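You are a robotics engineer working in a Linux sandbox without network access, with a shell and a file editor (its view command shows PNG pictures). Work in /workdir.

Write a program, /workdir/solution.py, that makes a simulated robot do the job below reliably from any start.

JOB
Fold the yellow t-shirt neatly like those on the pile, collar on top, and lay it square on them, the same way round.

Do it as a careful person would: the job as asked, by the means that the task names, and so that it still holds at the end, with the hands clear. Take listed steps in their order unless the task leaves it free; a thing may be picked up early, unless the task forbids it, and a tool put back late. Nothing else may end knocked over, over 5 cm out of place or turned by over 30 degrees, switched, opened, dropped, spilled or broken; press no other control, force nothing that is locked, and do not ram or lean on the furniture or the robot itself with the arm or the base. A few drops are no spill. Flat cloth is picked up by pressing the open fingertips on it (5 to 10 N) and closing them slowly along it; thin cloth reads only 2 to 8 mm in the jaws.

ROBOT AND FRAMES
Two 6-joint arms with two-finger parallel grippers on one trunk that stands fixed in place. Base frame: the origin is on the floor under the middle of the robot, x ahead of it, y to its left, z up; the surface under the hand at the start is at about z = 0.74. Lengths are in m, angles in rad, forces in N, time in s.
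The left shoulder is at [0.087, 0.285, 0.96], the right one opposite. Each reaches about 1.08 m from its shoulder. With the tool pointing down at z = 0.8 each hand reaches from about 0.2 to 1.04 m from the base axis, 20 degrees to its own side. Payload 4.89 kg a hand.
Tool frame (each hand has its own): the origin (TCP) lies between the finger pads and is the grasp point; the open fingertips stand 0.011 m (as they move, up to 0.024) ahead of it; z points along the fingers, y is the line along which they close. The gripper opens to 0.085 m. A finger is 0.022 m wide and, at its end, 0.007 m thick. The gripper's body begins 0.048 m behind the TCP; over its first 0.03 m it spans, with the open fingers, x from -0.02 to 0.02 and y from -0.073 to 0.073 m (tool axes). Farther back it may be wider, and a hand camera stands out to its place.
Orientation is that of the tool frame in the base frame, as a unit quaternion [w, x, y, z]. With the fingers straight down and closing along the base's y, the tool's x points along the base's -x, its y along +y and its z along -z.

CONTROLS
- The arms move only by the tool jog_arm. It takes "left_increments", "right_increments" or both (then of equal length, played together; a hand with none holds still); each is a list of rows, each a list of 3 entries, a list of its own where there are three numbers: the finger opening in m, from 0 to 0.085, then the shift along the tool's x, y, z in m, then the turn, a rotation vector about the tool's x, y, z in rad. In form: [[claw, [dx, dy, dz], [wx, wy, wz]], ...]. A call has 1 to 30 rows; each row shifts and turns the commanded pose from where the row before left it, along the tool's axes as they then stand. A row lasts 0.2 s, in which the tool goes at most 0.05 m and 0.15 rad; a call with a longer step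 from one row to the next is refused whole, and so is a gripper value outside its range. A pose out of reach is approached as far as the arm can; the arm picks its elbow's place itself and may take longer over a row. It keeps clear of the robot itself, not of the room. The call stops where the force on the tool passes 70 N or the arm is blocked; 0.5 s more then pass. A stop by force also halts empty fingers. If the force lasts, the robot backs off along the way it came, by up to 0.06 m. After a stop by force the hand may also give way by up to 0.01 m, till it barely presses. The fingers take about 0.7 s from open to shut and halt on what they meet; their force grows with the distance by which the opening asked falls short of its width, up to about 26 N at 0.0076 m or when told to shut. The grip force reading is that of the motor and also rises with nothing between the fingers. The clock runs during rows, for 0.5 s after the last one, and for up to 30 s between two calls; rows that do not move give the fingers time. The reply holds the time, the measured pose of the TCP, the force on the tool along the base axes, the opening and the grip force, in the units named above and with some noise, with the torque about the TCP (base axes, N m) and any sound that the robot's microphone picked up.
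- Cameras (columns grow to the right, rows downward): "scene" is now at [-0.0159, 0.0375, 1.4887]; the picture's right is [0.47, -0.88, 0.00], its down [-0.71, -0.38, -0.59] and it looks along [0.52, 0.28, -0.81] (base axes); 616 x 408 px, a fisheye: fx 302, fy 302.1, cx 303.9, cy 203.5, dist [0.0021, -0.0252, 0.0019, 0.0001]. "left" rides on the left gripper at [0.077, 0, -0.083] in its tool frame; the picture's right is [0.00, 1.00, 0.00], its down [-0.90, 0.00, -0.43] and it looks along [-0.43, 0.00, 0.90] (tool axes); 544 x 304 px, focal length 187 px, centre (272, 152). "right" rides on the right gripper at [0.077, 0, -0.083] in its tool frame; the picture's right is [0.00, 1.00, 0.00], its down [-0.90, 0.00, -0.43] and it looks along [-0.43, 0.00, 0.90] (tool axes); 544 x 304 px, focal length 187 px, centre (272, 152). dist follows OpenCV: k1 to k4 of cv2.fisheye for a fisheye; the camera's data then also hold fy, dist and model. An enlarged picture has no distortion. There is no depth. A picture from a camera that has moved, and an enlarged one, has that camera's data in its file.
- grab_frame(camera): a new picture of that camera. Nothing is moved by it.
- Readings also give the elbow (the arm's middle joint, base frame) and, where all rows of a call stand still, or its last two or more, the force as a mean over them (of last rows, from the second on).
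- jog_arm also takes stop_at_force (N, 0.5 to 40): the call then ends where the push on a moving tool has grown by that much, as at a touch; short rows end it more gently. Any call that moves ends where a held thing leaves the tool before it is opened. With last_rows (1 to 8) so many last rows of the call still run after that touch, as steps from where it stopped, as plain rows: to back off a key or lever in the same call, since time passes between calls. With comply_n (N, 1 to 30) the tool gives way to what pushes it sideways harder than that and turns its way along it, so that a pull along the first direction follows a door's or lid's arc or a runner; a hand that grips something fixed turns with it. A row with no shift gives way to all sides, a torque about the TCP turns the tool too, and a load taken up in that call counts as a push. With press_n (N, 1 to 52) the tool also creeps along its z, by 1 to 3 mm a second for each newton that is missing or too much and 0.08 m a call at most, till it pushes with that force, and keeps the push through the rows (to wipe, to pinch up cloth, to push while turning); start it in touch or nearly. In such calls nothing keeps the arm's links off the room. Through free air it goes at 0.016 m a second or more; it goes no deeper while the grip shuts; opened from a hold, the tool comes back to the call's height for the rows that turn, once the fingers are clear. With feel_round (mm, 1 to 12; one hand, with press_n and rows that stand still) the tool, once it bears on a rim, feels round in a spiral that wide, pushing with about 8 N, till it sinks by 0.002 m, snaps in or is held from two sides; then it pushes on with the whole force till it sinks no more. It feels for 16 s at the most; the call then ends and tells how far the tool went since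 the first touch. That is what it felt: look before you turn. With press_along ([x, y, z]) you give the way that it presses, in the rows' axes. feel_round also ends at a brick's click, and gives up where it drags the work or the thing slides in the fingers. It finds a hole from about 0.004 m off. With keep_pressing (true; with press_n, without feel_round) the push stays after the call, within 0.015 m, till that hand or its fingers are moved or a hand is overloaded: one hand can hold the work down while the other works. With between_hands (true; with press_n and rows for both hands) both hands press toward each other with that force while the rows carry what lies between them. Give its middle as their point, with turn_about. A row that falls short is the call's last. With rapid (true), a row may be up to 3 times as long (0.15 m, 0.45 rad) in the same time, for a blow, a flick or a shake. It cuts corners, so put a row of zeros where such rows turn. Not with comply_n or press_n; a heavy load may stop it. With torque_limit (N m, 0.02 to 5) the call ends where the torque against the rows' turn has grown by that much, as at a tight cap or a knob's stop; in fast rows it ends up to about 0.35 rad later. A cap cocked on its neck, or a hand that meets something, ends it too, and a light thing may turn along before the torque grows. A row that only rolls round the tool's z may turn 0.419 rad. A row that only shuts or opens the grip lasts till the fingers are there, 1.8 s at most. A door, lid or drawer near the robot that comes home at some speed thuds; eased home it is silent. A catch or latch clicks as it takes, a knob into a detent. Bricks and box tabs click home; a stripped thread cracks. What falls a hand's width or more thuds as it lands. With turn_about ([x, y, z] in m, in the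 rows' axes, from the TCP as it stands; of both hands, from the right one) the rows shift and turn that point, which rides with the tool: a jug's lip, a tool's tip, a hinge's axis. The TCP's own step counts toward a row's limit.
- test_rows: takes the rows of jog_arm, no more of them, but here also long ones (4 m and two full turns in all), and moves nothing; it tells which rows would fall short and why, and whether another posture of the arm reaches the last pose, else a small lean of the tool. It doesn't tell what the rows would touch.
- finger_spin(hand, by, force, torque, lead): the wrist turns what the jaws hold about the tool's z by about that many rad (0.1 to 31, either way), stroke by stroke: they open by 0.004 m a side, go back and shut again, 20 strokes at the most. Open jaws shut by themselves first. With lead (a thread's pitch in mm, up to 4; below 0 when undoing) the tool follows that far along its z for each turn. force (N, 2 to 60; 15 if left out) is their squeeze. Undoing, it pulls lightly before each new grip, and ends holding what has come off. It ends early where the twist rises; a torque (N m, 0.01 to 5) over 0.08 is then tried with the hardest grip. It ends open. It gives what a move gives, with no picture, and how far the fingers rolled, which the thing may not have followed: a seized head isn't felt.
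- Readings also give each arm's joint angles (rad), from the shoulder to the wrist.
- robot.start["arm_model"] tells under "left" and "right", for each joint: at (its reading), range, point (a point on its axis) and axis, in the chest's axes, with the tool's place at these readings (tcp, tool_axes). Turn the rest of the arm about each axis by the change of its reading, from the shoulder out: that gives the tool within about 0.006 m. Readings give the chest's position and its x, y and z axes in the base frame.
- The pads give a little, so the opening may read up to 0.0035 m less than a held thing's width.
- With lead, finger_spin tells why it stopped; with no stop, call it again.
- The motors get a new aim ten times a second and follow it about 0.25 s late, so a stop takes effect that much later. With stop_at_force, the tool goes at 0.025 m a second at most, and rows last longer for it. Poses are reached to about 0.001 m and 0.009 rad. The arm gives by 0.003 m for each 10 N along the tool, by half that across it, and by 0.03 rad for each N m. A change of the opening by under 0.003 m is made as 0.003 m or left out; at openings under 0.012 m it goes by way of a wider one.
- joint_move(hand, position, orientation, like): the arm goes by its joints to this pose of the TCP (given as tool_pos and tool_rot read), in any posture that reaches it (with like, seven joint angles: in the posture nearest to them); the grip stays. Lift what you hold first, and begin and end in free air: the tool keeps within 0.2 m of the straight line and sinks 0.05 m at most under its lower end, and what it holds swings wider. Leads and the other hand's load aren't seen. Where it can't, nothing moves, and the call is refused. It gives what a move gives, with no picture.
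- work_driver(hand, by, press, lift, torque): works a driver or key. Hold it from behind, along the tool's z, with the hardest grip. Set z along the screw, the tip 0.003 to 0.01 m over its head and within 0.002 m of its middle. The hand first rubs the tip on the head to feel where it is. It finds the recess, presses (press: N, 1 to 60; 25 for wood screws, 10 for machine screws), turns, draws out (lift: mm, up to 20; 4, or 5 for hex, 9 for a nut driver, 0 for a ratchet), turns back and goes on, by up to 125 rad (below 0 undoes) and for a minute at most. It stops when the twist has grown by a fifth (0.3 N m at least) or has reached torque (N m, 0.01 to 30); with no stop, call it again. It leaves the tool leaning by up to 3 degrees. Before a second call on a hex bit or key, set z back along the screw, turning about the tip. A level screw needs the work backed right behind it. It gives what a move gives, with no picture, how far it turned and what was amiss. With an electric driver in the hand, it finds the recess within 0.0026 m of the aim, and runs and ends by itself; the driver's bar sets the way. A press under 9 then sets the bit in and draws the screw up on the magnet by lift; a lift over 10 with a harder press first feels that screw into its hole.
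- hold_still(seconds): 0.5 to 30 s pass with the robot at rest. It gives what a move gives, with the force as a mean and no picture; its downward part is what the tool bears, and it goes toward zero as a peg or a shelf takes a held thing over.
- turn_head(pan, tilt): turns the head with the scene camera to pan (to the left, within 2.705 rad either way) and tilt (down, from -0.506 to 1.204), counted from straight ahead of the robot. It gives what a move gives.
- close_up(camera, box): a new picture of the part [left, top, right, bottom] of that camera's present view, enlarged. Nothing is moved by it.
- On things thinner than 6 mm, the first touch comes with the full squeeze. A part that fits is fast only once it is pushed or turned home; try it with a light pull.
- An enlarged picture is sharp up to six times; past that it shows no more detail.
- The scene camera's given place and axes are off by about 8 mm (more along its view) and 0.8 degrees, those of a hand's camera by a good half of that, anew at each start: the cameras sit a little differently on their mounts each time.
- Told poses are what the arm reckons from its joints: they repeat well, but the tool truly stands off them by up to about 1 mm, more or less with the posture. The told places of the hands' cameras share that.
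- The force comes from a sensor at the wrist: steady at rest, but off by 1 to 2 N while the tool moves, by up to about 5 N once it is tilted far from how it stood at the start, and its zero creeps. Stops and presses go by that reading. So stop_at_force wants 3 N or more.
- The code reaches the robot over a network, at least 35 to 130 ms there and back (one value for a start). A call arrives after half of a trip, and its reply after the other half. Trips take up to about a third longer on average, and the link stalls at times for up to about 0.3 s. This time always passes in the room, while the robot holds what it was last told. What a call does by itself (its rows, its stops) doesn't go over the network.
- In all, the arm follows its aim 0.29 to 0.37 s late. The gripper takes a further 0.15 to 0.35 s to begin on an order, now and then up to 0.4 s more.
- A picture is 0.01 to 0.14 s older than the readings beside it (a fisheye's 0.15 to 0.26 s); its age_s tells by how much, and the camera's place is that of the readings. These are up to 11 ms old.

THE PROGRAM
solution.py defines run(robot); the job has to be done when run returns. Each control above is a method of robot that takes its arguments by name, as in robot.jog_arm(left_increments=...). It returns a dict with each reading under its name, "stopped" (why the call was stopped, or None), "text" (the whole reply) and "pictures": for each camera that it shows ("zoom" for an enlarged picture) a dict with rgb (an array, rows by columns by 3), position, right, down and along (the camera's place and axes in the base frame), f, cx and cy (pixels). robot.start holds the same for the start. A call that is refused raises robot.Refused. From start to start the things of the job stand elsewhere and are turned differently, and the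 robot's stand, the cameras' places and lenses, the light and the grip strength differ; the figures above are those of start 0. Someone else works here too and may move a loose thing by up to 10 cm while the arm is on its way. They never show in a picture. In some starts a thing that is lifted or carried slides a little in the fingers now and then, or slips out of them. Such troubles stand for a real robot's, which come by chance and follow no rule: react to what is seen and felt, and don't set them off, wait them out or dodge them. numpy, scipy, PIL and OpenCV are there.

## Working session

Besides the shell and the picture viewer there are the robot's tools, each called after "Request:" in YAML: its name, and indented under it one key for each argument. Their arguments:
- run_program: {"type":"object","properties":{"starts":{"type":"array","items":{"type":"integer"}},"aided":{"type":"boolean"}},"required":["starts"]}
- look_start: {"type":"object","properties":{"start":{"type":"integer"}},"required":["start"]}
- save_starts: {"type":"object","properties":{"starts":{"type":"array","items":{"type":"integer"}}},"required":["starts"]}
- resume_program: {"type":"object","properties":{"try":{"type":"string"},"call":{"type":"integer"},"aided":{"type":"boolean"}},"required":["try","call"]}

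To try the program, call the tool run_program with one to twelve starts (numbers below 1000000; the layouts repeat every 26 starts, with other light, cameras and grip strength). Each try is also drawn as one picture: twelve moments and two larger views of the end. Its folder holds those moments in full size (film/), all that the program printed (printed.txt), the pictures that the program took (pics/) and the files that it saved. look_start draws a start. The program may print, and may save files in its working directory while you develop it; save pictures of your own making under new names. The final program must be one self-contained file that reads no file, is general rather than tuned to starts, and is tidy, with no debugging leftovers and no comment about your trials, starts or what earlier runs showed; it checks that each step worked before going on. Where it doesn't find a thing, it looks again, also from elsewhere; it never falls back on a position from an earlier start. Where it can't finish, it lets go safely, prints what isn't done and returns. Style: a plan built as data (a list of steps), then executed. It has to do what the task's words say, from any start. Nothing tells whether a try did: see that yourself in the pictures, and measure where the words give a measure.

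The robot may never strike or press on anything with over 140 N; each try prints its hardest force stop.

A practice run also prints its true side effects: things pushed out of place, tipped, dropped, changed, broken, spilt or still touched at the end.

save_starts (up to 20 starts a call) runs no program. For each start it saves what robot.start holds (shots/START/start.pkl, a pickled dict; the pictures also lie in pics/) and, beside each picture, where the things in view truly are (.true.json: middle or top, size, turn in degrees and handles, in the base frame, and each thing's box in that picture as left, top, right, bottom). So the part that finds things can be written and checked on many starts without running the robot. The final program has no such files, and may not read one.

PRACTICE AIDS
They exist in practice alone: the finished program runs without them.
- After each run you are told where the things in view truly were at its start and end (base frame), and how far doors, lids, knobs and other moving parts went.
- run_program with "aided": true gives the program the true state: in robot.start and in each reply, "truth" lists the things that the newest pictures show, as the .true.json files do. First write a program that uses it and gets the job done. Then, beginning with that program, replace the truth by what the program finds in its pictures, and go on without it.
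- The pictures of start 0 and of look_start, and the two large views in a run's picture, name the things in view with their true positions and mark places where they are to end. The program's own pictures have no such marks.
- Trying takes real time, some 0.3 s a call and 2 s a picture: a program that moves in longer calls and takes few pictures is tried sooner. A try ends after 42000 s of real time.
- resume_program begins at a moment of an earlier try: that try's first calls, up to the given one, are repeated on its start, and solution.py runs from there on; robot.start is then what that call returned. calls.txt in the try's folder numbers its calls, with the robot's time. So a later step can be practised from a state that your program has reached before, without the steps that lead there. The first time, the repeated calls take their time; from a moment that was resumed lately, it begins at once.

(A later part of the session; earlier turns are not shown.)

```bash
cd /workdir; cat src/e_job.py
```

```text
# ---------------------------------------------------------------- the job

class Job:
    """The steps of the job, and what they have found out."""

    def __init__(self, robot):
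        self.robot, self.arms = robot, Arms(robot)
        self.room = self.pile = self.shirt = self.pack = None
        self.work = None  # where the spread shirt is to lie: from its middle toward its collar
        self.frame = None  # of the shirt as it is being folded: from its near end toward its collar
        self.length = LENGTH
        self.mount = {hand: np.zeros(3) for hand in SIDE}
        self.doubted = False

    # looking

    def sight_cameras(self):
        """Find how each hand's camera sits on its mount, over another background if need be."""
        for hand, side in SIDE.items():
            for spot in ([0.5, 0.2 * side], [0.7, 0.1 * side], None):
                p, picture = self.arms.at[hand], self.robot.grab_frame(camera=hand)["pictures"][hand]
                axes = tool_axes(p)
                error = mount_error(picture, p[:3] - FINGERTIP * axes[:, 2], axes, self.arms.width[hand])
                if error is not None:
                    self.mount[hand] = error
                    break
                if spot:
                    self.arms.travel({hand: view_pose(hand, np.array(spot))})

    def hand_picture(self, hand, box):
        picture = self.robot.close_up(camera=hand, box=box)["pictures"]["zoom"]
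        return {**picture, "position": picture["position"] + self.mount[hand] @ camera_axes(picture)}

    def survey(self):
        """Find the table, the shirt and the pile with the head's camera."""
        self.arms.travel({hand: pose([0.62, 0.3 * side], 0.56, 0, (1.0, 0), 0.085) for hand, side in SIDE.items()})
        pictures = []
        for pan in (0.0, -0.7, 0.7):
            self.robot.turn_head(pan=pan, tilt=0.85)
            self.robot.hold_still(seconds=0.5)
            pictures.append(self.robot.grab_frame(camera="scene")["pictures"]["scene"])
            room = Room(pictures)
            if room.pile is None and self.pile:
                room.pile = self.pile.frame.origin
            if room.shirt is not None and room.pile is not None:
                self.room = room
                return
        raise Trouble("the shirt or the pile is not to be seen on the table")

    def picture_of(self, spot, height=0.0):
        hand = "left" if spot[1] > 0 else "right"
        self.arms.travel({hand: view_pose(hand, np.asarray(spot), height)})
        return self.hand_picture(hand, [122, 0, 422, 168])

    def floor_at(self, place):
        """The height of what lies under the shirt at this place."""
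        u, v = self.pile.frame.measure(place)
        return self.pile.top if abs(u) < self.pile.length / 2 + 0.02 and abs(v) < self.pile.width / 2 + 0.02 else 0.0

    def near_pile(self, place):
        return np.linalg.norm(place - self.pile.frame.origin) < 0.27

    def see_shirt(self, spots, thickness):
        """Look down at the spots, and beyond them where the shirt goes on."""
        centre = np.mean(spots, 0)
        floor = self.floor_at(centre)
        pictures = [self.picture_of(spot, floor) for spot in spots]
        for _ in range(4):
            view = Map(pictures, centre, 0.48, floor + thickness)
            cloth = view.yellow & self.room.map.at(self.room.table, view.xy)
            mask = largest_patch(cloth)
            if view.area(mask) < 0.006:
                break
            cut = view.xy[mask & view.grown(~view.seen, 0.012)]
            if not len(cut):
                return Shirt(view, mask)
            pictures.append(self.picture_of(cut[len(cut) // 2], floor))
        return None

    def look(self, spots, thickness=0.004):
        """See the shirt where it should be, or else search the table for it."""
        self.shirt = self.see_shirt(spots, thickness) if spots else None
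        if self.shirt is None:
            self.survey()
            self.shirt = self.see_shirt([self.room.shirt], thickness)
        if self.shirt is None:
            raise Trouble("the shirt is not in full view")
        return self.shirt

    def look_along(self, frame, thickness=0.004):
        return self.look([frame.place(0.09), frame.place(0.34)], thickness)

    def take_pile(self, pile):
        """Go by this measure of the pile from now on, and keep the arms out of what may stand behind it."""
        self.pile, frame = pile, pile.frame
        away = frame.v * np.sign(frame.v @ (frame.origin - self.work.origin))
        self.arms.wall = Frame(frame.origin + (pile.width / 2 + 0.17) * away, away)

    def measure_pile(self):
        """Find the pile's place, size, height and collar end from close by, and choose a place to work."""
        near = self.room.pile
        aside = near + 0.16 * unit([0, -near[1]])
        pile = Pile([self.picture_of(spot, 0.04) for spot in (aside, near)], near)
        direction = [-1 if pile.frame.u[0] > 0 else 1, 0]  # the last fold turns the collar about
        self.work = Frame(self.room.work_place(direction), direction)
        self.take_pile(pile)

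    def check_pile(self):
        """See where the pile is now, since it may have been moved."""
        near = self.pile.frame.origin
        for searched in (False, True):
            try:
                pile = Pile([self.picture_of(near, self.pile.top)], near, self.pile.top)
                if max(abs(pile.length - self.pile.length), abs(pile.width - self.pile.width)) < 0.015:
                    return self.take_pile(pile)
            except Trouble as trouble:
                print(f"While looking at the pile: {trouble}.")
            if not searched:
                self.survey()
                near = self.room.pile
        raise Trouble("the pile is partly hidden")

    # handling

    def check_unmoved(self, hand, place):
        """Make sure that the cloth under a hovering hand still lies as it was seen."""
        view = Map([self.hand_picture(hand, [122, 50, 422, 218])], place, 0.04, self.floor_at(place) + 0.004)
        known = view.yellow | view.blue
        changed = np.mean(view.yellow[known] != self.shirt.view.at(self.shirt.mask, view.xy)[known]) if known.any() else 0
        self.doubted = changed > 0.3 and not self.doubted
        if self.doubted:
            raise Missed("the shirt is not where it was seen")

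    def choose(self, candidates, hands=None):
        """The first of the candidates (lists of tracks) that the arms can follow, or else the nearest to that."""
        best, least = None, 0.015
        for tracks in candidates:
            option, fault = self.arms.assign(tracks, hands)
            if fault < least:
                best, least = option, fault
            if fault < 0.002:
                break
        return best

    def take_hold(self, option):
        """Follow the tracks (hand: poses) till the fingers are shut on cloth; tell what remains of them."""
        if option is None:
            raise Trouble("the arms cannot do that there")
        arms = self.arms
        hand, poses = next(iter(option.items()))
        shut = first_shut(poses)
        arms.travel({hand: poses[0] for hand, poses in option.items()})
        self.check_unmoved(hand, poses[shut][:2])
        if len(option) == 1 and self.near_pile(poses[shut][:2]):
            arms.move({hand: [np.r_[arms.feel_down(hand, poses[shut - 1])[:6], 0]]})
        else:
            arms.move({hand: poses[1:shut + 1] for hand, poses in option.items()})
            for hand, poses in option.items():
                p = poses[shut]
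                if arms.width[hand] < 0.001 and p[2] < TABLE_Z + 0.01:
                    arms.move({hand: pinch(p[:2], p[3], 0.045, p[4:6], hover=0.02)})
        if min(arms.width[hand] for hand in option) < 0.001:
            raise Missed("the fingers closed on nothing")
        return {hand: poses[shut + 1:] for hand, poses in option.items()}

    def perform(self, option):
        self.arms.move(self.take_hold(option))

    def tauten(self, tracks, most):
        """Part the hands at their tracks' first poses till the cloth between them is just taut; shift the tracks so."""
        arms = self.arms
        apart = unit(tracks["left"][0][:2] - tracks["right"][0][:2])

        def parted(by):
            return {hand: poses + np.r_[by / 2 * SIDE[hand] * apart, np.zeros(5)] for hand, poses in tracks.items()}

        widening = 0.0
        while True:
            tension = np.subtract(arms.reply["right_wrist_force"], arms.reply["left_wrist_force"])[:2] @ apart / 2
            if tension > 2.5 or widening >= most:
                return parted(widening - max(tension - 3, 0) / 400)
            widening += 0.012
            arms.move({hand: poses[:1] for hand, poses in parted(widening).items()})

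    def let_go(self):
        """Set down whatever is held, open both hands and raise them."""
        arms = self.arms
        for stage in ("lower", "open", "rise"):
            tracks = {}
            for hand, p in arms.at.items():
                q, floor = p.copy(), TABLE_Z + (self.floor_at(p[:2]) if self.pile else 0)
                if stage == "lower" and p[6] == 0 and arms.width[hand] > 0.001:
                    q[2] = min(p[2], floor + 0.09)
                elif stage == "open":
                    q[6] = max(p[6], 0.03)
                elif stage == "rise":
                    q[2] = max(p[2], floor + 0.18)
                if np.any(q != p):
                    tracks[hand] = [q]
            try:
                if tracks:
                    arms.move(tracks)
            except (Trouble, self.robot.Refused) as trouble:
                print(f"While letting go: {trouble}.")

    # spreading

    def drag_by_flap(self, attempt, let_go_at):
        """Draw the shirt out by one of its flaps, another way at each attempt; tell where it now lies."""
        flaps = self.shirt.flaps()[:4]
        twist, which = DRAGS[attempt % len(DRAGS)] if let_go_at is not None else DRAGS[0]
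        if let_go_at is not None:
            flaps.sort(key=lambda flap: np.linalg.norm(flap[0] - let_go_at), reverse=which == "trailing")
        if twist is None:
            twist = 0.9 if self.shirt.disc.any() else np.pi
        line = Frame(self.work.origin - [np.clip(self.work.origin[0] - 0.48, 0.17, 0.22), 0.03], [1, 0])
        turns = [wrap(bearing(line.u) - bearing(outward) + twist) for _, outward in flaps]
        self.perform(self.choose(drag_out(tip, outward, line, turn, height)
                                 for (tip, outward), least_turn in zip(flaps, turns) for height in (0.57, 0.52, 0.47)
                                 for turn in (least_turn, least_turn - 2 * np.pi * np.sign(least_turn))))
        return line

    def lay(self, grips, outward, face_up, slack):
        """Draw the shirt out face down by two grips, as near the work place as the arms can; tell where it now lies."""
        spreads = (0.2, 0.35) if np.linalg.norm(grips[1].place - grips[-1].place) < 0.19 else (0, 0.2)
        for swerve in (0, 0.5, -0.5, 1.0, -1.0, 1.5, -1.5, 1.9, -1.9):
            direction = along(bearing(self.work.u) + swerve)
            target = Frame(self.work.origin - LENGTH / 2 * direction, direction)
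            option = self.choose(lay_out(grips, outward, -1 if face_up else 1, target, spread) for spread in spreads)
            if option:
                tracks = self.take_hold(option)
                self.arms.move({hand: poses[:4] for hand, poses in tracks.items()})
                tracks = self.tauten({hand: poses[3:] for hand, poses in tracks.items()}, slack)
                self.arms.move({hand: poses[1:] for hand, poses in tracks.items()})
                return target
        return None

    def lay_by_neck(self, collar, attempt):
        """Lay the shirt by both sides of its neck; at a second attempt, keep off the side where its bulk lies."""
        bulky = 1 if collar.frame.measure(self.shirt.middle)[1] > 0 else -1
        runs = {bulky: -0.025, -bulky: 0.07} if attempt == 1 else dict.fromkeys((1, -1), 0.03)
        grips = {side: Grip(*self.shirt.edge_pinch(collar.ends[side] + side * round(run / SPACING), 0.012), abs(run) / 2)
                 for side, run in runs.items()}
        return self.lay(grips, collar.frame.u, collar.face_up, 0.04)

    def fit_to_fold(self, spread, tolerance):
        in_place = spread.frame.u @ self.work.u > 0.95 and np.linalg.norm(self.shirt.middle - self.work.origin) < 0.09
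        return in_place and not self.shirt.disc.any() and spread.flaw() < tolerance

    def spread_out(self):
        """Draw the shirt out by a flap, by its neck and by its shoulders till it lies flat and face down."""
        spots = None if self.shirt else [self.room.shirt]
        top = let_go_at = None  # where the last move should have left the top edge, or the dragged flap
        ways = []
        for _ in range(ROUNDS):
            collar = self.look(spots).collar(top and top.origin)
            top = collar.frame if collar else top
            spread = Spread(self.shirt, top) if top else None
            lately = list(itertools.takewhile(lambda way: way != "flap", ways[::-1]))
            lays = len(list(itertools.takewhile(lambda way: way == "shoulders", lately)))
            if collar and self.fit_to_fold(spread, 0.7 + 0.15 * lays):
                if min(spread.sleeve.values()) > HALF_WIDTH + 0.07 - 0.025 * lays:
                    self.frame, self.length = spread.frame, spread.length
                    return
            try:
                lies = None
                clear = top and not self.near_pile(top.origin) and len(lately) < 7
                if clear and spread.drawn_out and lays < (4 if collar else 2):
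                    ways.append("shoulders")
                    lies = self.lay(spread.top_grips(), spread.frame.u, self.shirt.disc.any(), 0.07)
                elif clear and collar and not spread.drawn_out and lately.count("neck") < 3:
                    ways.append("neck")
                    lies = self.lay_by_neck(collar, lately.count("neck"))
                if lies:
                    spots, top, let_go_at = [lies.place(0.09), lies.place(0.34)], Frame(lies.place(LENGTH), lies.u), None
                else:
                    ways.append("flap")
                    lies = self.drag_by_flap(ways.count("flap") - 1, let_go_at)
                    spots, top, let_go_at = [lies.place(0.09), lies.place(0.34)], None, lies.place(0.45)
            except Trouble as trouble:
                print(f"While spreading the shirt: {trouble}.")
                self.let_go()
                if not isinstance(trouble, Missed):
                    spots = top = let_go_at = None
        raise Trouble("the shirt would not lie flat")

    # folding

    def fold_in(self, side, stations):
        """Fold one side over the back, holding its edge at these stations along the shirt."""
        frame, half = self.frame, self.pile.width / 2 + 0.009
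        edges = self.shirt.extent(frame, side, stations)
        self.perform(self.choose([fold_over(frame.place(u, side * edge), -side * frame.v, edge - half, hover)
                                  for u, edge in zip(stations, edges)] for hover in (0.13, 0.08, 0.04)))

    def fold_side(self, side):
        self.fold_in(side, [0.03, self.length - 0.095])

    def check_side(self, side):
        """See that the folded side is straight, tuck in what sticks out, and set the frame by it."""
        half = self.pile.width / 2 + 0.003
        stations = np.arange(0.015, self.length - 0.03, 0.01)
        for tucks in range(3):
            shirt, frame = self.look_along(self.frame, 0.007), self.frame
            slope, offset = shirt.side_edge(frame, side, stations)
            if abs(slope) > 0.12 or abs(side * (offset + slope * self.length / 2) - half) > 0.025:
                raise Trouble("the side is not folded where it should be")
            excess = shirt.extent(frame, side, stations) - side * (offset + slope * stations)
            if excess.min() < -0.022:
                raise Trouble("the folded side is crooked")
            if excess.max() < 0.014:
                if side == 1:
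                    self.frame = Frame(frame.place(0, offset - half), frame.u + slope * frame.v)
                return
            if tucks < 2:
                self.fold_in(side, [stations[np.argmax(excess)]])
        raise Trouble("something sticks out of the folded side")

    def check_strip(self):
        """Set the frame on the middle line of the strip that both side folds have left."""
        stations = np.arange(0.04, self.length - 0.05, 0.01)
        (slope, left), (other_slope, right) = (self.shirt.side_edge(self.frame, side, stations) for side in (1, -1))
        width = left - right + (slope - other_slope) * self.length / 2
        axis = Frame(self.frame.place(0, (left + right) / 2), self.frame.u + (slope + other_slope) / 2 * self.frame.v)
        across = Frame(axis.origin, axis.v)
        hem = -np.median(self.shirt.extent(across, 1, [-0.06, -0.05, 0.05, 0.06]))
        self.frame, self.length = Frame(axis.place(hem), axis.u), axis.measure(self.shirt.cells)[0].max() - hem
        if abs(width - self.pile.width) > 0.022 or abs(slope - other_slope) > 0.1 or abs(self.length - LENGTH) > 0.035:
            raise Trouble("the folded sides leave no even strip")

    def fold_top(self):
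        strip = self.frame
        tops = {v: self.shirt.extent(Frame(strip.origin, strip.v), -1, [v])[0] for v in (0.068, -0.068)}
        self.perform(self.choose(fold_top_down(strip, self.length, tops, spread) for spread in (0.15, 0.25, 0.35)))

    def check_pack(self):
        """See that the shirt is now a rectangle of the pile's size."""
        self.pack = Pack(self.look([self.frame.place(self.length / 4)], 0.016))
        if self.pack.flaw(self.pile) > 1.25:  # drawing it along smooths it a little
            raise Trouble("the folded shirt is not square and of the pile's size")
        if self.near_pile(self.pack.frame.origin):
            raise Trouble("the folded shirt lies too near the pile to be drawn onto it")

    # stacking

    def tow_to_pile(self):
        pack, pile = self.pack, self.pile
        hand = "left" if pile.frame.origin[1] > 0 else "right"
        path = best_tow_path(hand, pack, pile, np.sign(self.arms.wall.u @ pile.frame.v), self.room)
        self.perform(self.choose([tow_onto_pile(self.arms, hand, *path, pile)], [hand]))

    def check_stack(self):
        """See that the shirt is still neat, and that no edge of the pile is far from its own."""
        pile = self.pile
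        shirt = self.look([pile.frame.origin], 0.018)
        pack, view = Pack(shirt), shirt.view
        if pack.flaw(pile) > 1:
            raise Trouble("the shirt is no longer neat")
        bare = Pile.patch(view, pile.frame.origin) & ~view.grown(largest_patch(shirt.mask, convex=True), 0.025)
        if pack.misfit(pile) > 0.028 or view.area(bare) > 0.0005:
            raise Trouble("the shirt is off the pile's edges")

    def clear_hands(self):
        self.arms.travel({})


ROUNDS, SETBACKS = 14, 4
# For each drag by one flap: the twist given to the hanging shirt, and which end of the last drag is taken.
DRAGS = [(-0.15, "trailing"), (None, "leading"), (1.5, "leading")]

# After a trouble in a step, the plan goes on at the step that it names.
Step = namedtuple("Step", "label purpose action arguments after_trouble")
PLAN = [
    Step("cameras", "sight the hands' cameras", Job.sight_cameras, (), "cameras"),
    Step("room", "find the table, the shirt and the pile", Job.survey, (), "room"),
    Step("pile", "measure the pile", Job.measure_pile, (), "room"),
    Step("spread", "spread the shirt flat and face down", Job.spread_out, (), "spread"),
    Step("left", "fold the left side in", Job.fold_side, (1,), "spread"),
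    Step("left?", "find the left fold straight", Job.check_side, (1,), "spread"),
    Step("right", "fold the right side in", Job.fold_side, (-1,), "left?"),
    Step("right?", "find the right fold straight", Job.check_side, (-1,), "spread"),
    Step("strip?", "find the strip even", Job.check_strip, (), "spread"),
    Step("top", "fold the collar down to the hem", Job.fold_top, (), "right?"),
    Step("pile?", "find the pile again", Job.check_pile, (), "spread"),
    Step("pack?", "find the shirt neatly folded", Job.check_pack, (), "spread"),
    Step("stack", "draw it onto the pile", Job.tow_to_pile, (), "pile?"),
    Step("stack?", "find it square on the pile", Job.check_stack, (), "spread"),
    Step("clear", "take the hands clear", Job.clear_hands, (), "clear"),
]


def run(robot):
    job, index, setbacks = Job(robot), 0, 0
    while index < len(PLAN):
        step = PLAN[index]
        try:
            step.action(job, *step.arguments)
            index += 1
        except (Trouble, robot.Refused) as trouble:
            print(f"Could not {step.purpose}: {trouble}.")
            job.let_go()
            setbacks += 1
            if setbacks > SETBACKS:
                print("Not done: " + "; ".join(step.purpose for step in PLAN[index:]) + ".")
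                return
            index = [step.label for step in PLAN].index(step.after_trouble)
    print("Done: the folded shirt lies on the pile.")
```

```bash
cd /workdir; cat dev/tail.py; ls dev; ls; cat dev/ed.py; cat dev/mock.py; cat dev/rows.py; cat dev/big.py
```

```text
# ================================================================ development only
import glob, json, os, pickle, re, sys, time, traceback
np.set_printoptions(precision=3, suppress=True, linewidth=200)
exec(open('/workdir/dev/draw.py').read())
T0 = time.time()
def log(*a):
    with open('log.txt', 'a') as f: print(f'[{time.time()-T0:5.0f}]', *a, file=f)
def START(): return int(re.search(r'start(\d+)', os.getcwd()).group(1))
_print = print
def print(*a, **k):
    _print(*a, **k)
    if 'file' not in k: log('PRINT', *a)
class Spy:
    def __init__(s, r): s.r = r; s.start = r.start; s.Refused = r.Refused; s.tee = None; s.truth = {}; s.n = 0; s.see(r.start)
    def see(s, rep):
        for t in rep.get('truth') or []:
            s.truth[t['name']] = t
            if 'yellow' in t['name']: s.tee = t
    def __getattr__(s, n):
        f = getattr(s.r, n)
        def g(**k):
            rep = f(**k); s.see(rep); s.n += 1
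            if n in ('jog_arm', 'hold_still'):
                log(f"  #{s.n} t={rep.get('time_s')}", *[f"{h[0]}:{np.array(rep.get(h+'_tool_pos'))} F{rep.get(h+'_wrist_force')} w{rep.get(h+'_grip_width')}" for h in SIDE], rep['stopped'] or '')
            return rep
        return g
NS = [0]; NOW = ['']
def save(name, im):
    NS[0] += 1; cv2.imwrite(f'v{NS[0]:02d}_{name}.png', np.ascontiguousarray(getattr(im, 'im', im)[..., ::-1]))
def shot(robot, name, P, half=0.22, cam='scene'):
    p = robot.grab_frame(camera=cam)['pictures'][cam]; u = project(p, np.array(P)); H, W = p['rgb'].shape[:2]
    k = half*p['f']/np.linalg.norm(np.array(P)-p['position'])
    box = [max(0, u[0]-k), max(0, u[1]-k), min(W, u[0]+k), min(H, u[1]+k)]
    if box[2]-box[0] < 10 or box[3]-box[1] < 10: save(name, p['rgb']); return p
    z = robot.close_up(camera=cam, box=[int(b) for b in box])['pictures']['zoom']; save(name, z['rgb']); return z
def wrap_method(cls, name, after=None, before=None):
    f = getattr(cls, name)
    def g(self, *a, **k):
        if before: before(self, *a, **k)
        r = f(self, *a, **k)
        if after:
            try: after(self, r, *a, **k)
            except Exception: log(traceback.format_exc())
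        return r
    setattr(cls, name, g)
def after_look(job, shirt, *a, **k):
    with open(f'look{NS[0]+1:02d}_{NOW[0]}.pkl', 'wb') as f:
        pickle.dump(dict(pictures=shirt.view.pictures, middle=shirt.middle, args=a, tee=job.robot.tee, frame=job.frame and (job.frame.origin, job.frame.u), length=job.length,
                         pile=job.pile and (job.pile.frame.origin, job.pile.frame.u, job.pile.length, job.pile.width, job.pile.top), work=job.work and (job.work.origin, job.work.u), n=job.robot.n), f)
    v = Map(shirt.view.pictures, shirt.middle, 0.32, shirt.view.height); d = Draw(v, 560).grid().text(f'call {job.robot.n}')
    if job.robot.tee:
        for j, p in enumerate(job.robot.tee['own_corners']): d.dot(p, r=1, t=j)
        d.dot(job.robot.tee['neck'], (0, 0, 255), 2)
    save(NOW[0], d); log('LOOK', NS[0], 'call', job.robot.n, 'area', round(shirt.area, 3), job.robot.tee)
def after_pile(job, *a):
    p = job.pile; v = Map(p.pictures[-1:], p.frame.origin, 0.2, p.top - 0.008)
    d = Draw(v, 560).grid().line(p.frame.place(np.array([1, 1, -1, -1])*p.length/2, np.array([1, -1, -1, 1])*p.width/2), (0, 0, 0), True).line([p.frame.origin, p.frame.place(0.04)], (0, 0, 0))
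    with open(f'pile{NS[0]+1:02d}.pkl', 'wb') as f: pickle.dump(dict(pictures=p.pictures, near=job.room.pile, work=job.work and (job.work.origin, job.work.u), shirt=job.room.shirt, truth=job.robot.truth), f)
    save('pile', d); log('PILE', p.frame.origin, p.frame.u, round(p.length, 3), round(p.width, 3), round(p.top, 3), np.array(p.scores), {k: t for k, t in job.robot.truth.items() if 'yellow' not in k})
def show(x):
    return {k: (round(float(v), 3) if np.isscalar(v) else {s: np.round(q, 3).tolist() for s, q in v.items()} if isinstance(v, dict) else (v.origin, v.u) if isinstance(v, Frame) else '') for k, v in vars(x).items() if k not in ('shirt', 'ends')}
wrap_method(Job, 'see_shirt', lambda job, r, *a: r and after_look(job, r, *a))
wrap_method(Job, 'lay', before=lambda job, g, o, f, sl: log('LAY', g, o, f))
wrap_method(Job, 'take_hold', before=lambda job, o: log('PERFORM', o and {h: p[1] for h, p in o.items()}))
wrap_method(Spread, '__init__', lambda s, r, *a: log('SPREAD', show(s), 'flaw', round(s.flaw(), 2)))
wrap_method(Pack, '__init__', lambda s, r, *a: log('PACK', show(s)))
wrap_method(Pack, 'misfit', lambda s, r, p: print('Offset', np.array([*p.frame.measure(s.frame.origin), s.frame.u @ p.frame.v, s.length, s.width, s.flaw(p), r])))
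wrap_method(Shirt, 'collar', lambda s, r, *a: log('COLLAR', r and show(r)))
def traced(step):
    def action(job, *a):
        NOW[0] = step.action.__name__; log('STEP', step.purpose, 'call', job.robot.n)
        r = step.action(job, *a)
        if step.action.__name__ in ('measure_pile', 'check_pile'): after_pile(job)
        return r
    return step._replace(action=action)
PLAN = [traced(s) for s in PLAN]
_run = run
def main(robot): _run(robot)
def run(robot):
    try: main(Spy(robot))
    except Exception:
        log(traceback.format_exc()); print('EXC', traceback.format_exc().splitlines()[-1])
__pycache__
base.py
big.py
c1.py
c2.py
c3.py
c4.py
c5.py
c6.py
cache
cal.py
draw.py
dry.py
e1.py
e2.py
e3.py
e4.py
e5.py
e6.py
e7.py
e8.py
ed.py
folds.py
geo.py
layouts.pkl
lib.py
m.py
mine.py
mock.py
o.py
p1.py
p2.py
p3.py
p4.py
p5.py
pairs.py
rows.py
sheet.png
sheet.py
sheet0.png
sheet1.png
sheet2.png
sheet2.py
src_020
src_024
src_025
t1.py
t10.py
t11.py
t12.py
t13.py
t14.py
t15.py
t16.py
t17.py
t2.py
t3.py
t4.py
t5.py
t6.py
t7.py
t8.py
t9.py
tail.py
tw.py
v.png
v1.png
vs.py
x.py
y.py
zs.py
build.sh
dev
log.txt
pics
runs
shots
solution.py
src
start0
A,B,C,D,E=['/workdir/src/'+n+'.py' for n in('a_motion','b_vision','c_shirt','d_tracks','e_job')]
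def sub(f,a,b):
    s=open(f).read(); assert s.count(a)==1,(f,a,s.count(a)); open(f,'w').write(s.replace(a,b))
def between(f,a,b,new):
    s=open(f).read(); i=s.index(a); j=s.index(b,i) if b else len(s); open(f,'w').write(s[:i]+new+s[j:])
"""smoke test: a kinematic robot and drawn pictures. mock.py layout"""
exec(open('/workdir/dev/t15.py').read().split("if __name__")[0])
class Mock:
    Refused=KeyError
    def __init__(s):
        s.P={h:np.array([0.5,0.3*SIDE[h],1.0]) for h in SIDE}; s.R={h:FINGERS_DOWN.copy() for h in SIDE}; s.w={h:0.085 for h in SIDE}; s.t=0; s.start=s.reply(); s.shape=None; s.disc=None; s.pile=None
    def reply(s):
        r={'stopped':None}
        for h in SIDE:
            x,y,z,w=Rotation.from_matrix(s.R[h]).as_quat(); r.update({h+'_tool_pos':s.P[h].copy(),h+'_tool_rot':[w,x,y,z],h+'_grip_width':max(s.w[h],0.004),h+'_wrist_force':[0,0,0]})
        return r
    def jog_arm(s,**k):
        for key,rows in k.items():
            h=key.split('_')[0]; assert 1<=len(rows)<=30
            for o,d,w in rows:
                assert np.linalg.norm(d)<=0.05 and np.linalg.norm(w)<=0.15 and 0<=o<=0.085,(o,d,w)
                s.P[h]+=s.R[h]@d; s.R[h]=s.R[h]@Rotation.from_rotvec(w).as_matrix(); s.w[h]=o
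        s.t+=0.2*len(rows)+0.6; return s.reply()
    def close_up(s,camera,box):
        N=1400; pic=dict(position=np.array([0.75,0,20.74]),right=[0,-1,0],down=[-1,0,0],along=[0,0,-1],f=20/0.0016,cx=N/2,cy=N/2)
        im=np.full((N,N,3),(110,150,200),np.uint8)
        px=lambda p:np.round(np.column_stack(project(pic,np.c_[p,np.full(len(p),0.744)]))).astype(np.int32)
        for poly,col,lines in (s.pile,s.shape):
            cv2.fillPoly(im,[px(poly)],col)
            for l in lines: cv2.polylines(im,[px(l)],False,tuple(c//2 for c in col),1)
        if s.disc is not None: cv2.circle(im,tuple(map(int,px(s.disc[None])[0])),16,(225,222,215),-1)
        im=(im+np.random.normal(0,2,im.shape)).clip(0,255).astype(np.uint8)
        return {'pictures':{'zoom':{**pic,'rgb':im}}}
sw=np.linspace(-1,1,15); Y=(220,180,40)
def tee(f,sides={1:0,-1:0}):
    def half(s): return [(0,.157*s),(.27,.157*s),(.29,.24*s),(.37,.25*s),(.40,.135*s)] if not sides[s] else [(0,.092*s),(.412,.092*s)]
    pts=half(-1)+[(.427-.018*(1-t*t),.051*t) for t in sw]+half(1)[::-1]
    return f.place(*np.transpose(pts)),Y,[f.place(.413-.018*(1-sw*sw),.055*sw)]
def rect(f,L,W,col): return f.place(np.array([1,1,-1,-1])*L/2,np.array([1,-1,-1,1])*W/2),col,[f.place(L/2-(0.045+r)*(1-sw*sw),(0.045+r*.8)*sw) for r in(0,0.015)]
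n=int(sys.argv[1]); j0,tg=setup(n); m=Mock(); m.pile=rect(j0.pile.frame,.216,.178,(200,70,60)); m.shape=rect(Frame(j0.room.shirt,[1,.4]),.3,.12,Y)
Job.sight_cameras=lambda s:None
def survey(s): s.room=j0.room
Job.survey=survey; Pile.height_by_parallax=lambda *a:0.038
def after(name,f):
    g=getattr(Job,name)
    def h(s,*a):
        r=g(s,*a); f(s,r,*a); print(name,'t=%.0f'%m.t); return r
    setattr(Job,name,h)
def set_(x):
    m.shape=x; p=x[0]; m.disc=0.3*p[:2].mean(0)+0.7*p[2:].mean(0) if len(p)==4 else None
after('drag_by_flap',lambda s,r,*a:set_(tee(Frame(s.work.origin+[0,.2],[0,-1]))))
after('lay',lambda s,r,*a:r and set_(tee(r)))
done={1:0,-1:0}
after('fold_in',lambda s,r,side,st:(done.update({side:1}),set_(tee(tg,done))))
PLAN=[s._replace(action=lambda j,*a,s=s:(s.action(j,*a),print('  ',s.label,'t=%.0f'%m.t),
   set_(rect(Frame(tg.place(.105),-tg.u),.218,.184,Y)) if s.action.__name__=='fold_top' else set_(rect(j0.pile.frame,.218,.184,Y)) if s.action.__name__=='tow_to_pile' else 0)) for s in PLAN]
PLAN[0]=PLAN[0]._replace(action=Job.sight_cameras); PLAN[1]=PLAN[1]._replace(action=survey); run(m)
"""one row of looks a start: rows.py RUN [size] [pattern] [first run] [count]"""
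__name__='x'; exec(open('/workdir/dev/mine.py').read())
size=int(sys.argv[2]) if len(sys.argv)>2 else 220; pat=sys.argv[3] if len(sys.argv)>3 else 'spread|flat'; rows=[]
runs=sorted(glob.glob(f'runs/{sys.argv[1]}_*'),key=lambda r:int(r.split('start')[1]))
if len(sys.argv)>4: runs=runs[int(sys.argv[4]):][:int(sys.argv[5])]
for run in runs:
    if not os.path.exists(run+'/log.txt'): continue
    row=[]
    for k,L in looks(run).items():
        if not re.search(pat,L['file']) or k==2: continue
        D=pickle.load(open(L['file'],'rb')); d=Draw(Map(D['pictures'],D['middle'],0.29,D['args'][1]),size); t=D['tee']
        if t: d.dot(t['neck'],(0,0,255),2); [d.dot(p,(0,128,0) if j<2 else (255,0,255),2) for j,p in enumerate(t['own_corners'])]
        d.text(f"{run.split('start')[1]}/{k} {t['lies_open'] if t else ''}",0)
        for h,p in (L['act'] or {}).items(): d.dot(p[:2],(255,0,0),2)
        if L['note']: d.text(L['note'],size//16-2)
        row.append(d.im)
    if row: rows.append(row[:1900//size])
n=max(map(len,rows)); sheet([i for r in rows for i in r+[np.zeros_like(r[0])]*(n-len(r))],n)
"""big.py size half run/look ... : looks with grips"""
__name__='x'; exec(open('/workdir/dev/mine.py').read())
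size=int(sys.argv[1]); half=float(sys.argv[2]); ims=[]
for a in sys.argv[3:]:
    r,s,k=a.split('/'); run=f'runs/{r}_start{s}'; L=looks(run)[int(k)]; D=pickle.load(open(L['file'],'rb'))
    c=np.mean([p[:2] for p in L['act'].values()],0) if half<0.2 and L['act'] else D['middle']
    d=Draw(Map(D['pictures'],c,half,D['args'][1],0.001),size).text(a,0); t=D['tee']
    if t: d.dot(t['neck'],(0,0,255),2); [d.dot(p,(0,128,0) if j<2 else (255,0,255),2) for j,p in enumerate(t['own_corners'])]
    for h,p in (L['act'] or {}).items():
        f=Frame(p[:2],along(p[3]+np.pi/2))
        for s in(1,-1): d.line(f.place(s*(p[6]/2+np.array([0,0,.007,.007])),np.array([1,-1,-1,1])*.011),(255,0,0),True)
    ims.append(d)
sheet(ims,1900//size)
```

```bash
cd /workdir; ls runs | tail -30; python3 dev/rows.py 025 200 look 0 6; cp dev/v.png dev/v1.png;  python3 dev/rows.py 025 200 look 6 6; cat dev/mine.py dev/lib.py dev/draw.py
```

```text
024_start26
024_start27
024_start28
024_start29
024_start31
024_start33
024_start38
024_start40
024_start41
024_start45
024_start47
024_start50
025_start26
025_start28
025_start29
025_start30
025_start32
025_start33
025_start34
025_start36
025_start38
025_start40
025_start45
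025_start47
026_start28
027_start28
028_start28
029_start28
030_start28
031_start28
"""annotated thumbnails of every look of a run: mine.py run [first last] ; cached in dev/cache"""
exec(open('/workdir/dev/lib.py').read())
import pickle,re
from numpy import array
def looks(run):
    out={}; cur=None
    for l in open(run+'/log.txt'):
        m=re.match(r'\[ *\d+\] LOOK (\d+)',l)
        if m: cur=int(m.group(1)); out[cur]={'file':glob.glob(f'{run}/look{cur:02d}_*.pkl')[0],'act':None,'note':''}
        elif cur and 'PERFORM' in l and out[cur]['act'] is None: out[cur]['act']=eval(re.sub(r'\s+',' ',l.split('PERFORM')[1]))
        elif cur and 'PRINT' in l: out[cur]['note']+=l.split(':')[-1].strip()[:28]
    return out
def shirt_of(D,half=0.4):
    v=Map(D['pictures'],D['middle'],half,D['args'][1]); cloth=v.yellow
    if True:
        top=largest_patch(v.grown(v.grown(v.blue,0.2),-0.2)); cloth=cloth&v.grown(top|~v.seen,0.02)
    return Shirt(v,largest_patch(cloth))
if __name__=='__main__':
    run=sys.argv[1]; a,b=(int(x) for x in sys.argv[2:4]) if len(sys.argv)>3 else (0,999); ims=[]
    for k,L in looks(run).items():
        if not a<=k<=b: continue
        D=pickle.load(open(L['file'],'rb')); s=shirt_of(D); C=s.collar()
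        d=Draw(Map(D['pictures'],D['middle'],0.28),236); t=D['tee']
        if t: d.dot(t['neck'],(0,0,255),2); [d.dot(p,(0,128,0) if j<2 else (255,0,255),2) for j,p in enumerate(t['own_corners'])]
        d.text(f"{k} {t and t['lies_open']}",0)
        if C:
            S=Spread(s,C.frame); d.line([s.outline[C.ends[1]],s.outline[C.ends[-1]]],(255,0,0)); d.text(f"{'up' if C.face_up else 'dn'} {'free %.1f'%S.flaw() if S.drawn_out else ''}",1)
        for h,p in (L['act'] or {}).items(): d.dot(p[:2],(255,0,0),3)
        if L['note']: d.text(L['note'],13)
        ims.append(d)
    sheet(ims,8)
"""offline helpers: src/ plus loading and drawing"""
import sys,glob,json,os
sys.path.insert(0,'/workdir/dev')
for _f in sorted(glob.glob('/workdir/src/[a-y]_*.py')): exec(compile(open(_f).read(),_f,'exec'))
from geo import load
np.set_printoptions(precision=3,suppress=True,linewidth=170)
class Draw:
    def __init__(s,view,size=500,rgb=None):
        s.v=view; s.n=size; a=(view.rgb if rgb is None else rgb).clip(0,255).astype(np.uint8)
        s.k=size/len(a); s.im=np.ascontiguousarray(cv2.resize(a.transpose(1,0,2)[::-1,::-1],(size,size),interpolation=cv2.INTER_CUBIC))
    def px(s,p):
        q=((np.asarray(p)[...,:2]-s.v.corner)/s.v.cell+0.5)*s.k
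        return np.round(np.stack([s.n-q[...,1],s.n-q[...,0]],-1)-0.5).astype(np.int32)
    def dot(s,p,c=(255,0,0),r=3,t=None):
        cv2.circle(s.im,tuple(map(int,s.px(p))),r,c,-1)
        if t is not None: cv2.putText(s.im,str(t),tuple(map(int,s.px(p)+4)),0,0.45,c,1)
        return s
    def line(s,ps,c=(255,0,0),closed=False): cv2.polylines(s.im,[s.px(np.array(ps))],closed,c,1); return s
    def mask(s,m,c=(255,0,0)):
        for k in cv2.findContours(m.astype(np.uint8),cv2.RETR_LIST,cv2.CHAIN_APPROX_NONE)[0]: s.line(s.v.corner+s.v.cell*k[:,0],c,True)
        return s
    def text(s,t,row=1):
        for c,w in(((0,0,0),3),((255,255,255),1)): cv2.putText(s.im,str(t),(4,16*row+14),0,0.45,c,w)
        return s
    def grid(s,step=0.1):
        for k in range(-15,20):
            c,r=s.px([k*step,k*step])
            if 0<=r<s.n: s.im[r,::5]=0; cv2.putText(s.im,f'{k*step:.2f}',(0,int(r)-2),0,0.33,(0,0,0),1)
            if 0<=c<s.n: s.im[::5,c]=0; cv2.putText(s.im,f'{k*step:.2f}',(int(c)+2,s.n-3),0,0.33,(0,0,0),1)
        return s
def sheet(ims,cols,name='/workdir/dev/v.png'):
    ims=[getattr(i,'im',i) for i in ims]; ims+= [np.zeros_like(ims[0])]*(-len(ims)%cols)
    cv2.imwrite(name,np.vstack([np.hstack(ims[i:i+cols]) for i in range(0,len(ims),cols)])[...,::-1])
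class Draw:
    def __init__(s,view,size=500,rgb=None):
        s.v=view; s.n=size; a=(view.rgb if rgb is None else rgb).clip(0,255).astype(np.uint8)
        s.k=size/len(a); s.im=np.ascontiguousarray(cv2.resize(a.transpose(1,0,2)[::-1,::-1],(size,size),interpolation=cv2.INTER_CUBIC))
    def px(s,p):
        q=((np.asarray(p)[...,:2]-s.v.corner)/s.v.cell+0.5)*s.k
        return np.round(np.stack([s.n-q[...,1],s.n-q[...,0]],-1)-0.5).astype(np.int32)
    def dot(s,p,c=(255,0,0),r=3,t=None):
        cv2.circle(s.im,tuple(map(int,s.px(p))),r,c,-1)
        if t is not None: cv2.putText(s.im,str(t),tuple(map(int,s.px(p)+4)),0,0.45,c,1)
        return s
    def line(s,ps,c=(255,0,0),closed=False): cv2.polylines(s.im,[s.px(np.array(ps))],closed,c,1); return s
    def mask(s,m,c=(255,0,0)):
        for k in cv2.findContours(m.astype(np.uint8),cv2.RETR_LIST,cv2.CHAIN_APPROX_NONE)[0]: s.line(s.v.corner+s.v.cell*k[:,0],c,True)
        return s
    def text(s,t,row=1):
        for c,w in(((0,0,0),3),((255,255,255),1)): cv2.putText(s.im,str(t),(4,16*row+14),0,0.45,c,w)
        return s
    def grid(s,step=0.1):
        for k in range(-15,20):
            c,r=s.px([k*step,k*step])
            if 0<=r<s.n: s.im[r,::5]=0; cv2.putText(s.im,f'{k*step:.2f}',(0,int(r)-2),0,0.33,(0,0,0),1)
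            if 0<=c<s.n: s.im[::5,c]=0; cv2.putText(s.im,f'{k*step:.2f}',(int(c)+2,s.n-3),0,0.33,(0,0,0),1)
        return s
def sheet(ims,cols,name='/workdir/dev/v.png'):
    ims=[getattr(i,'im',i) for i in ims]; ims+= [np.zeros_like(ims[0])]*(-len(ims)%cols)
    cv2.imwrite(name,np.vstack([np.hstack(ims[i:i+cols]) for i in range(0,len(ims),cols)])[...,::-1])
```

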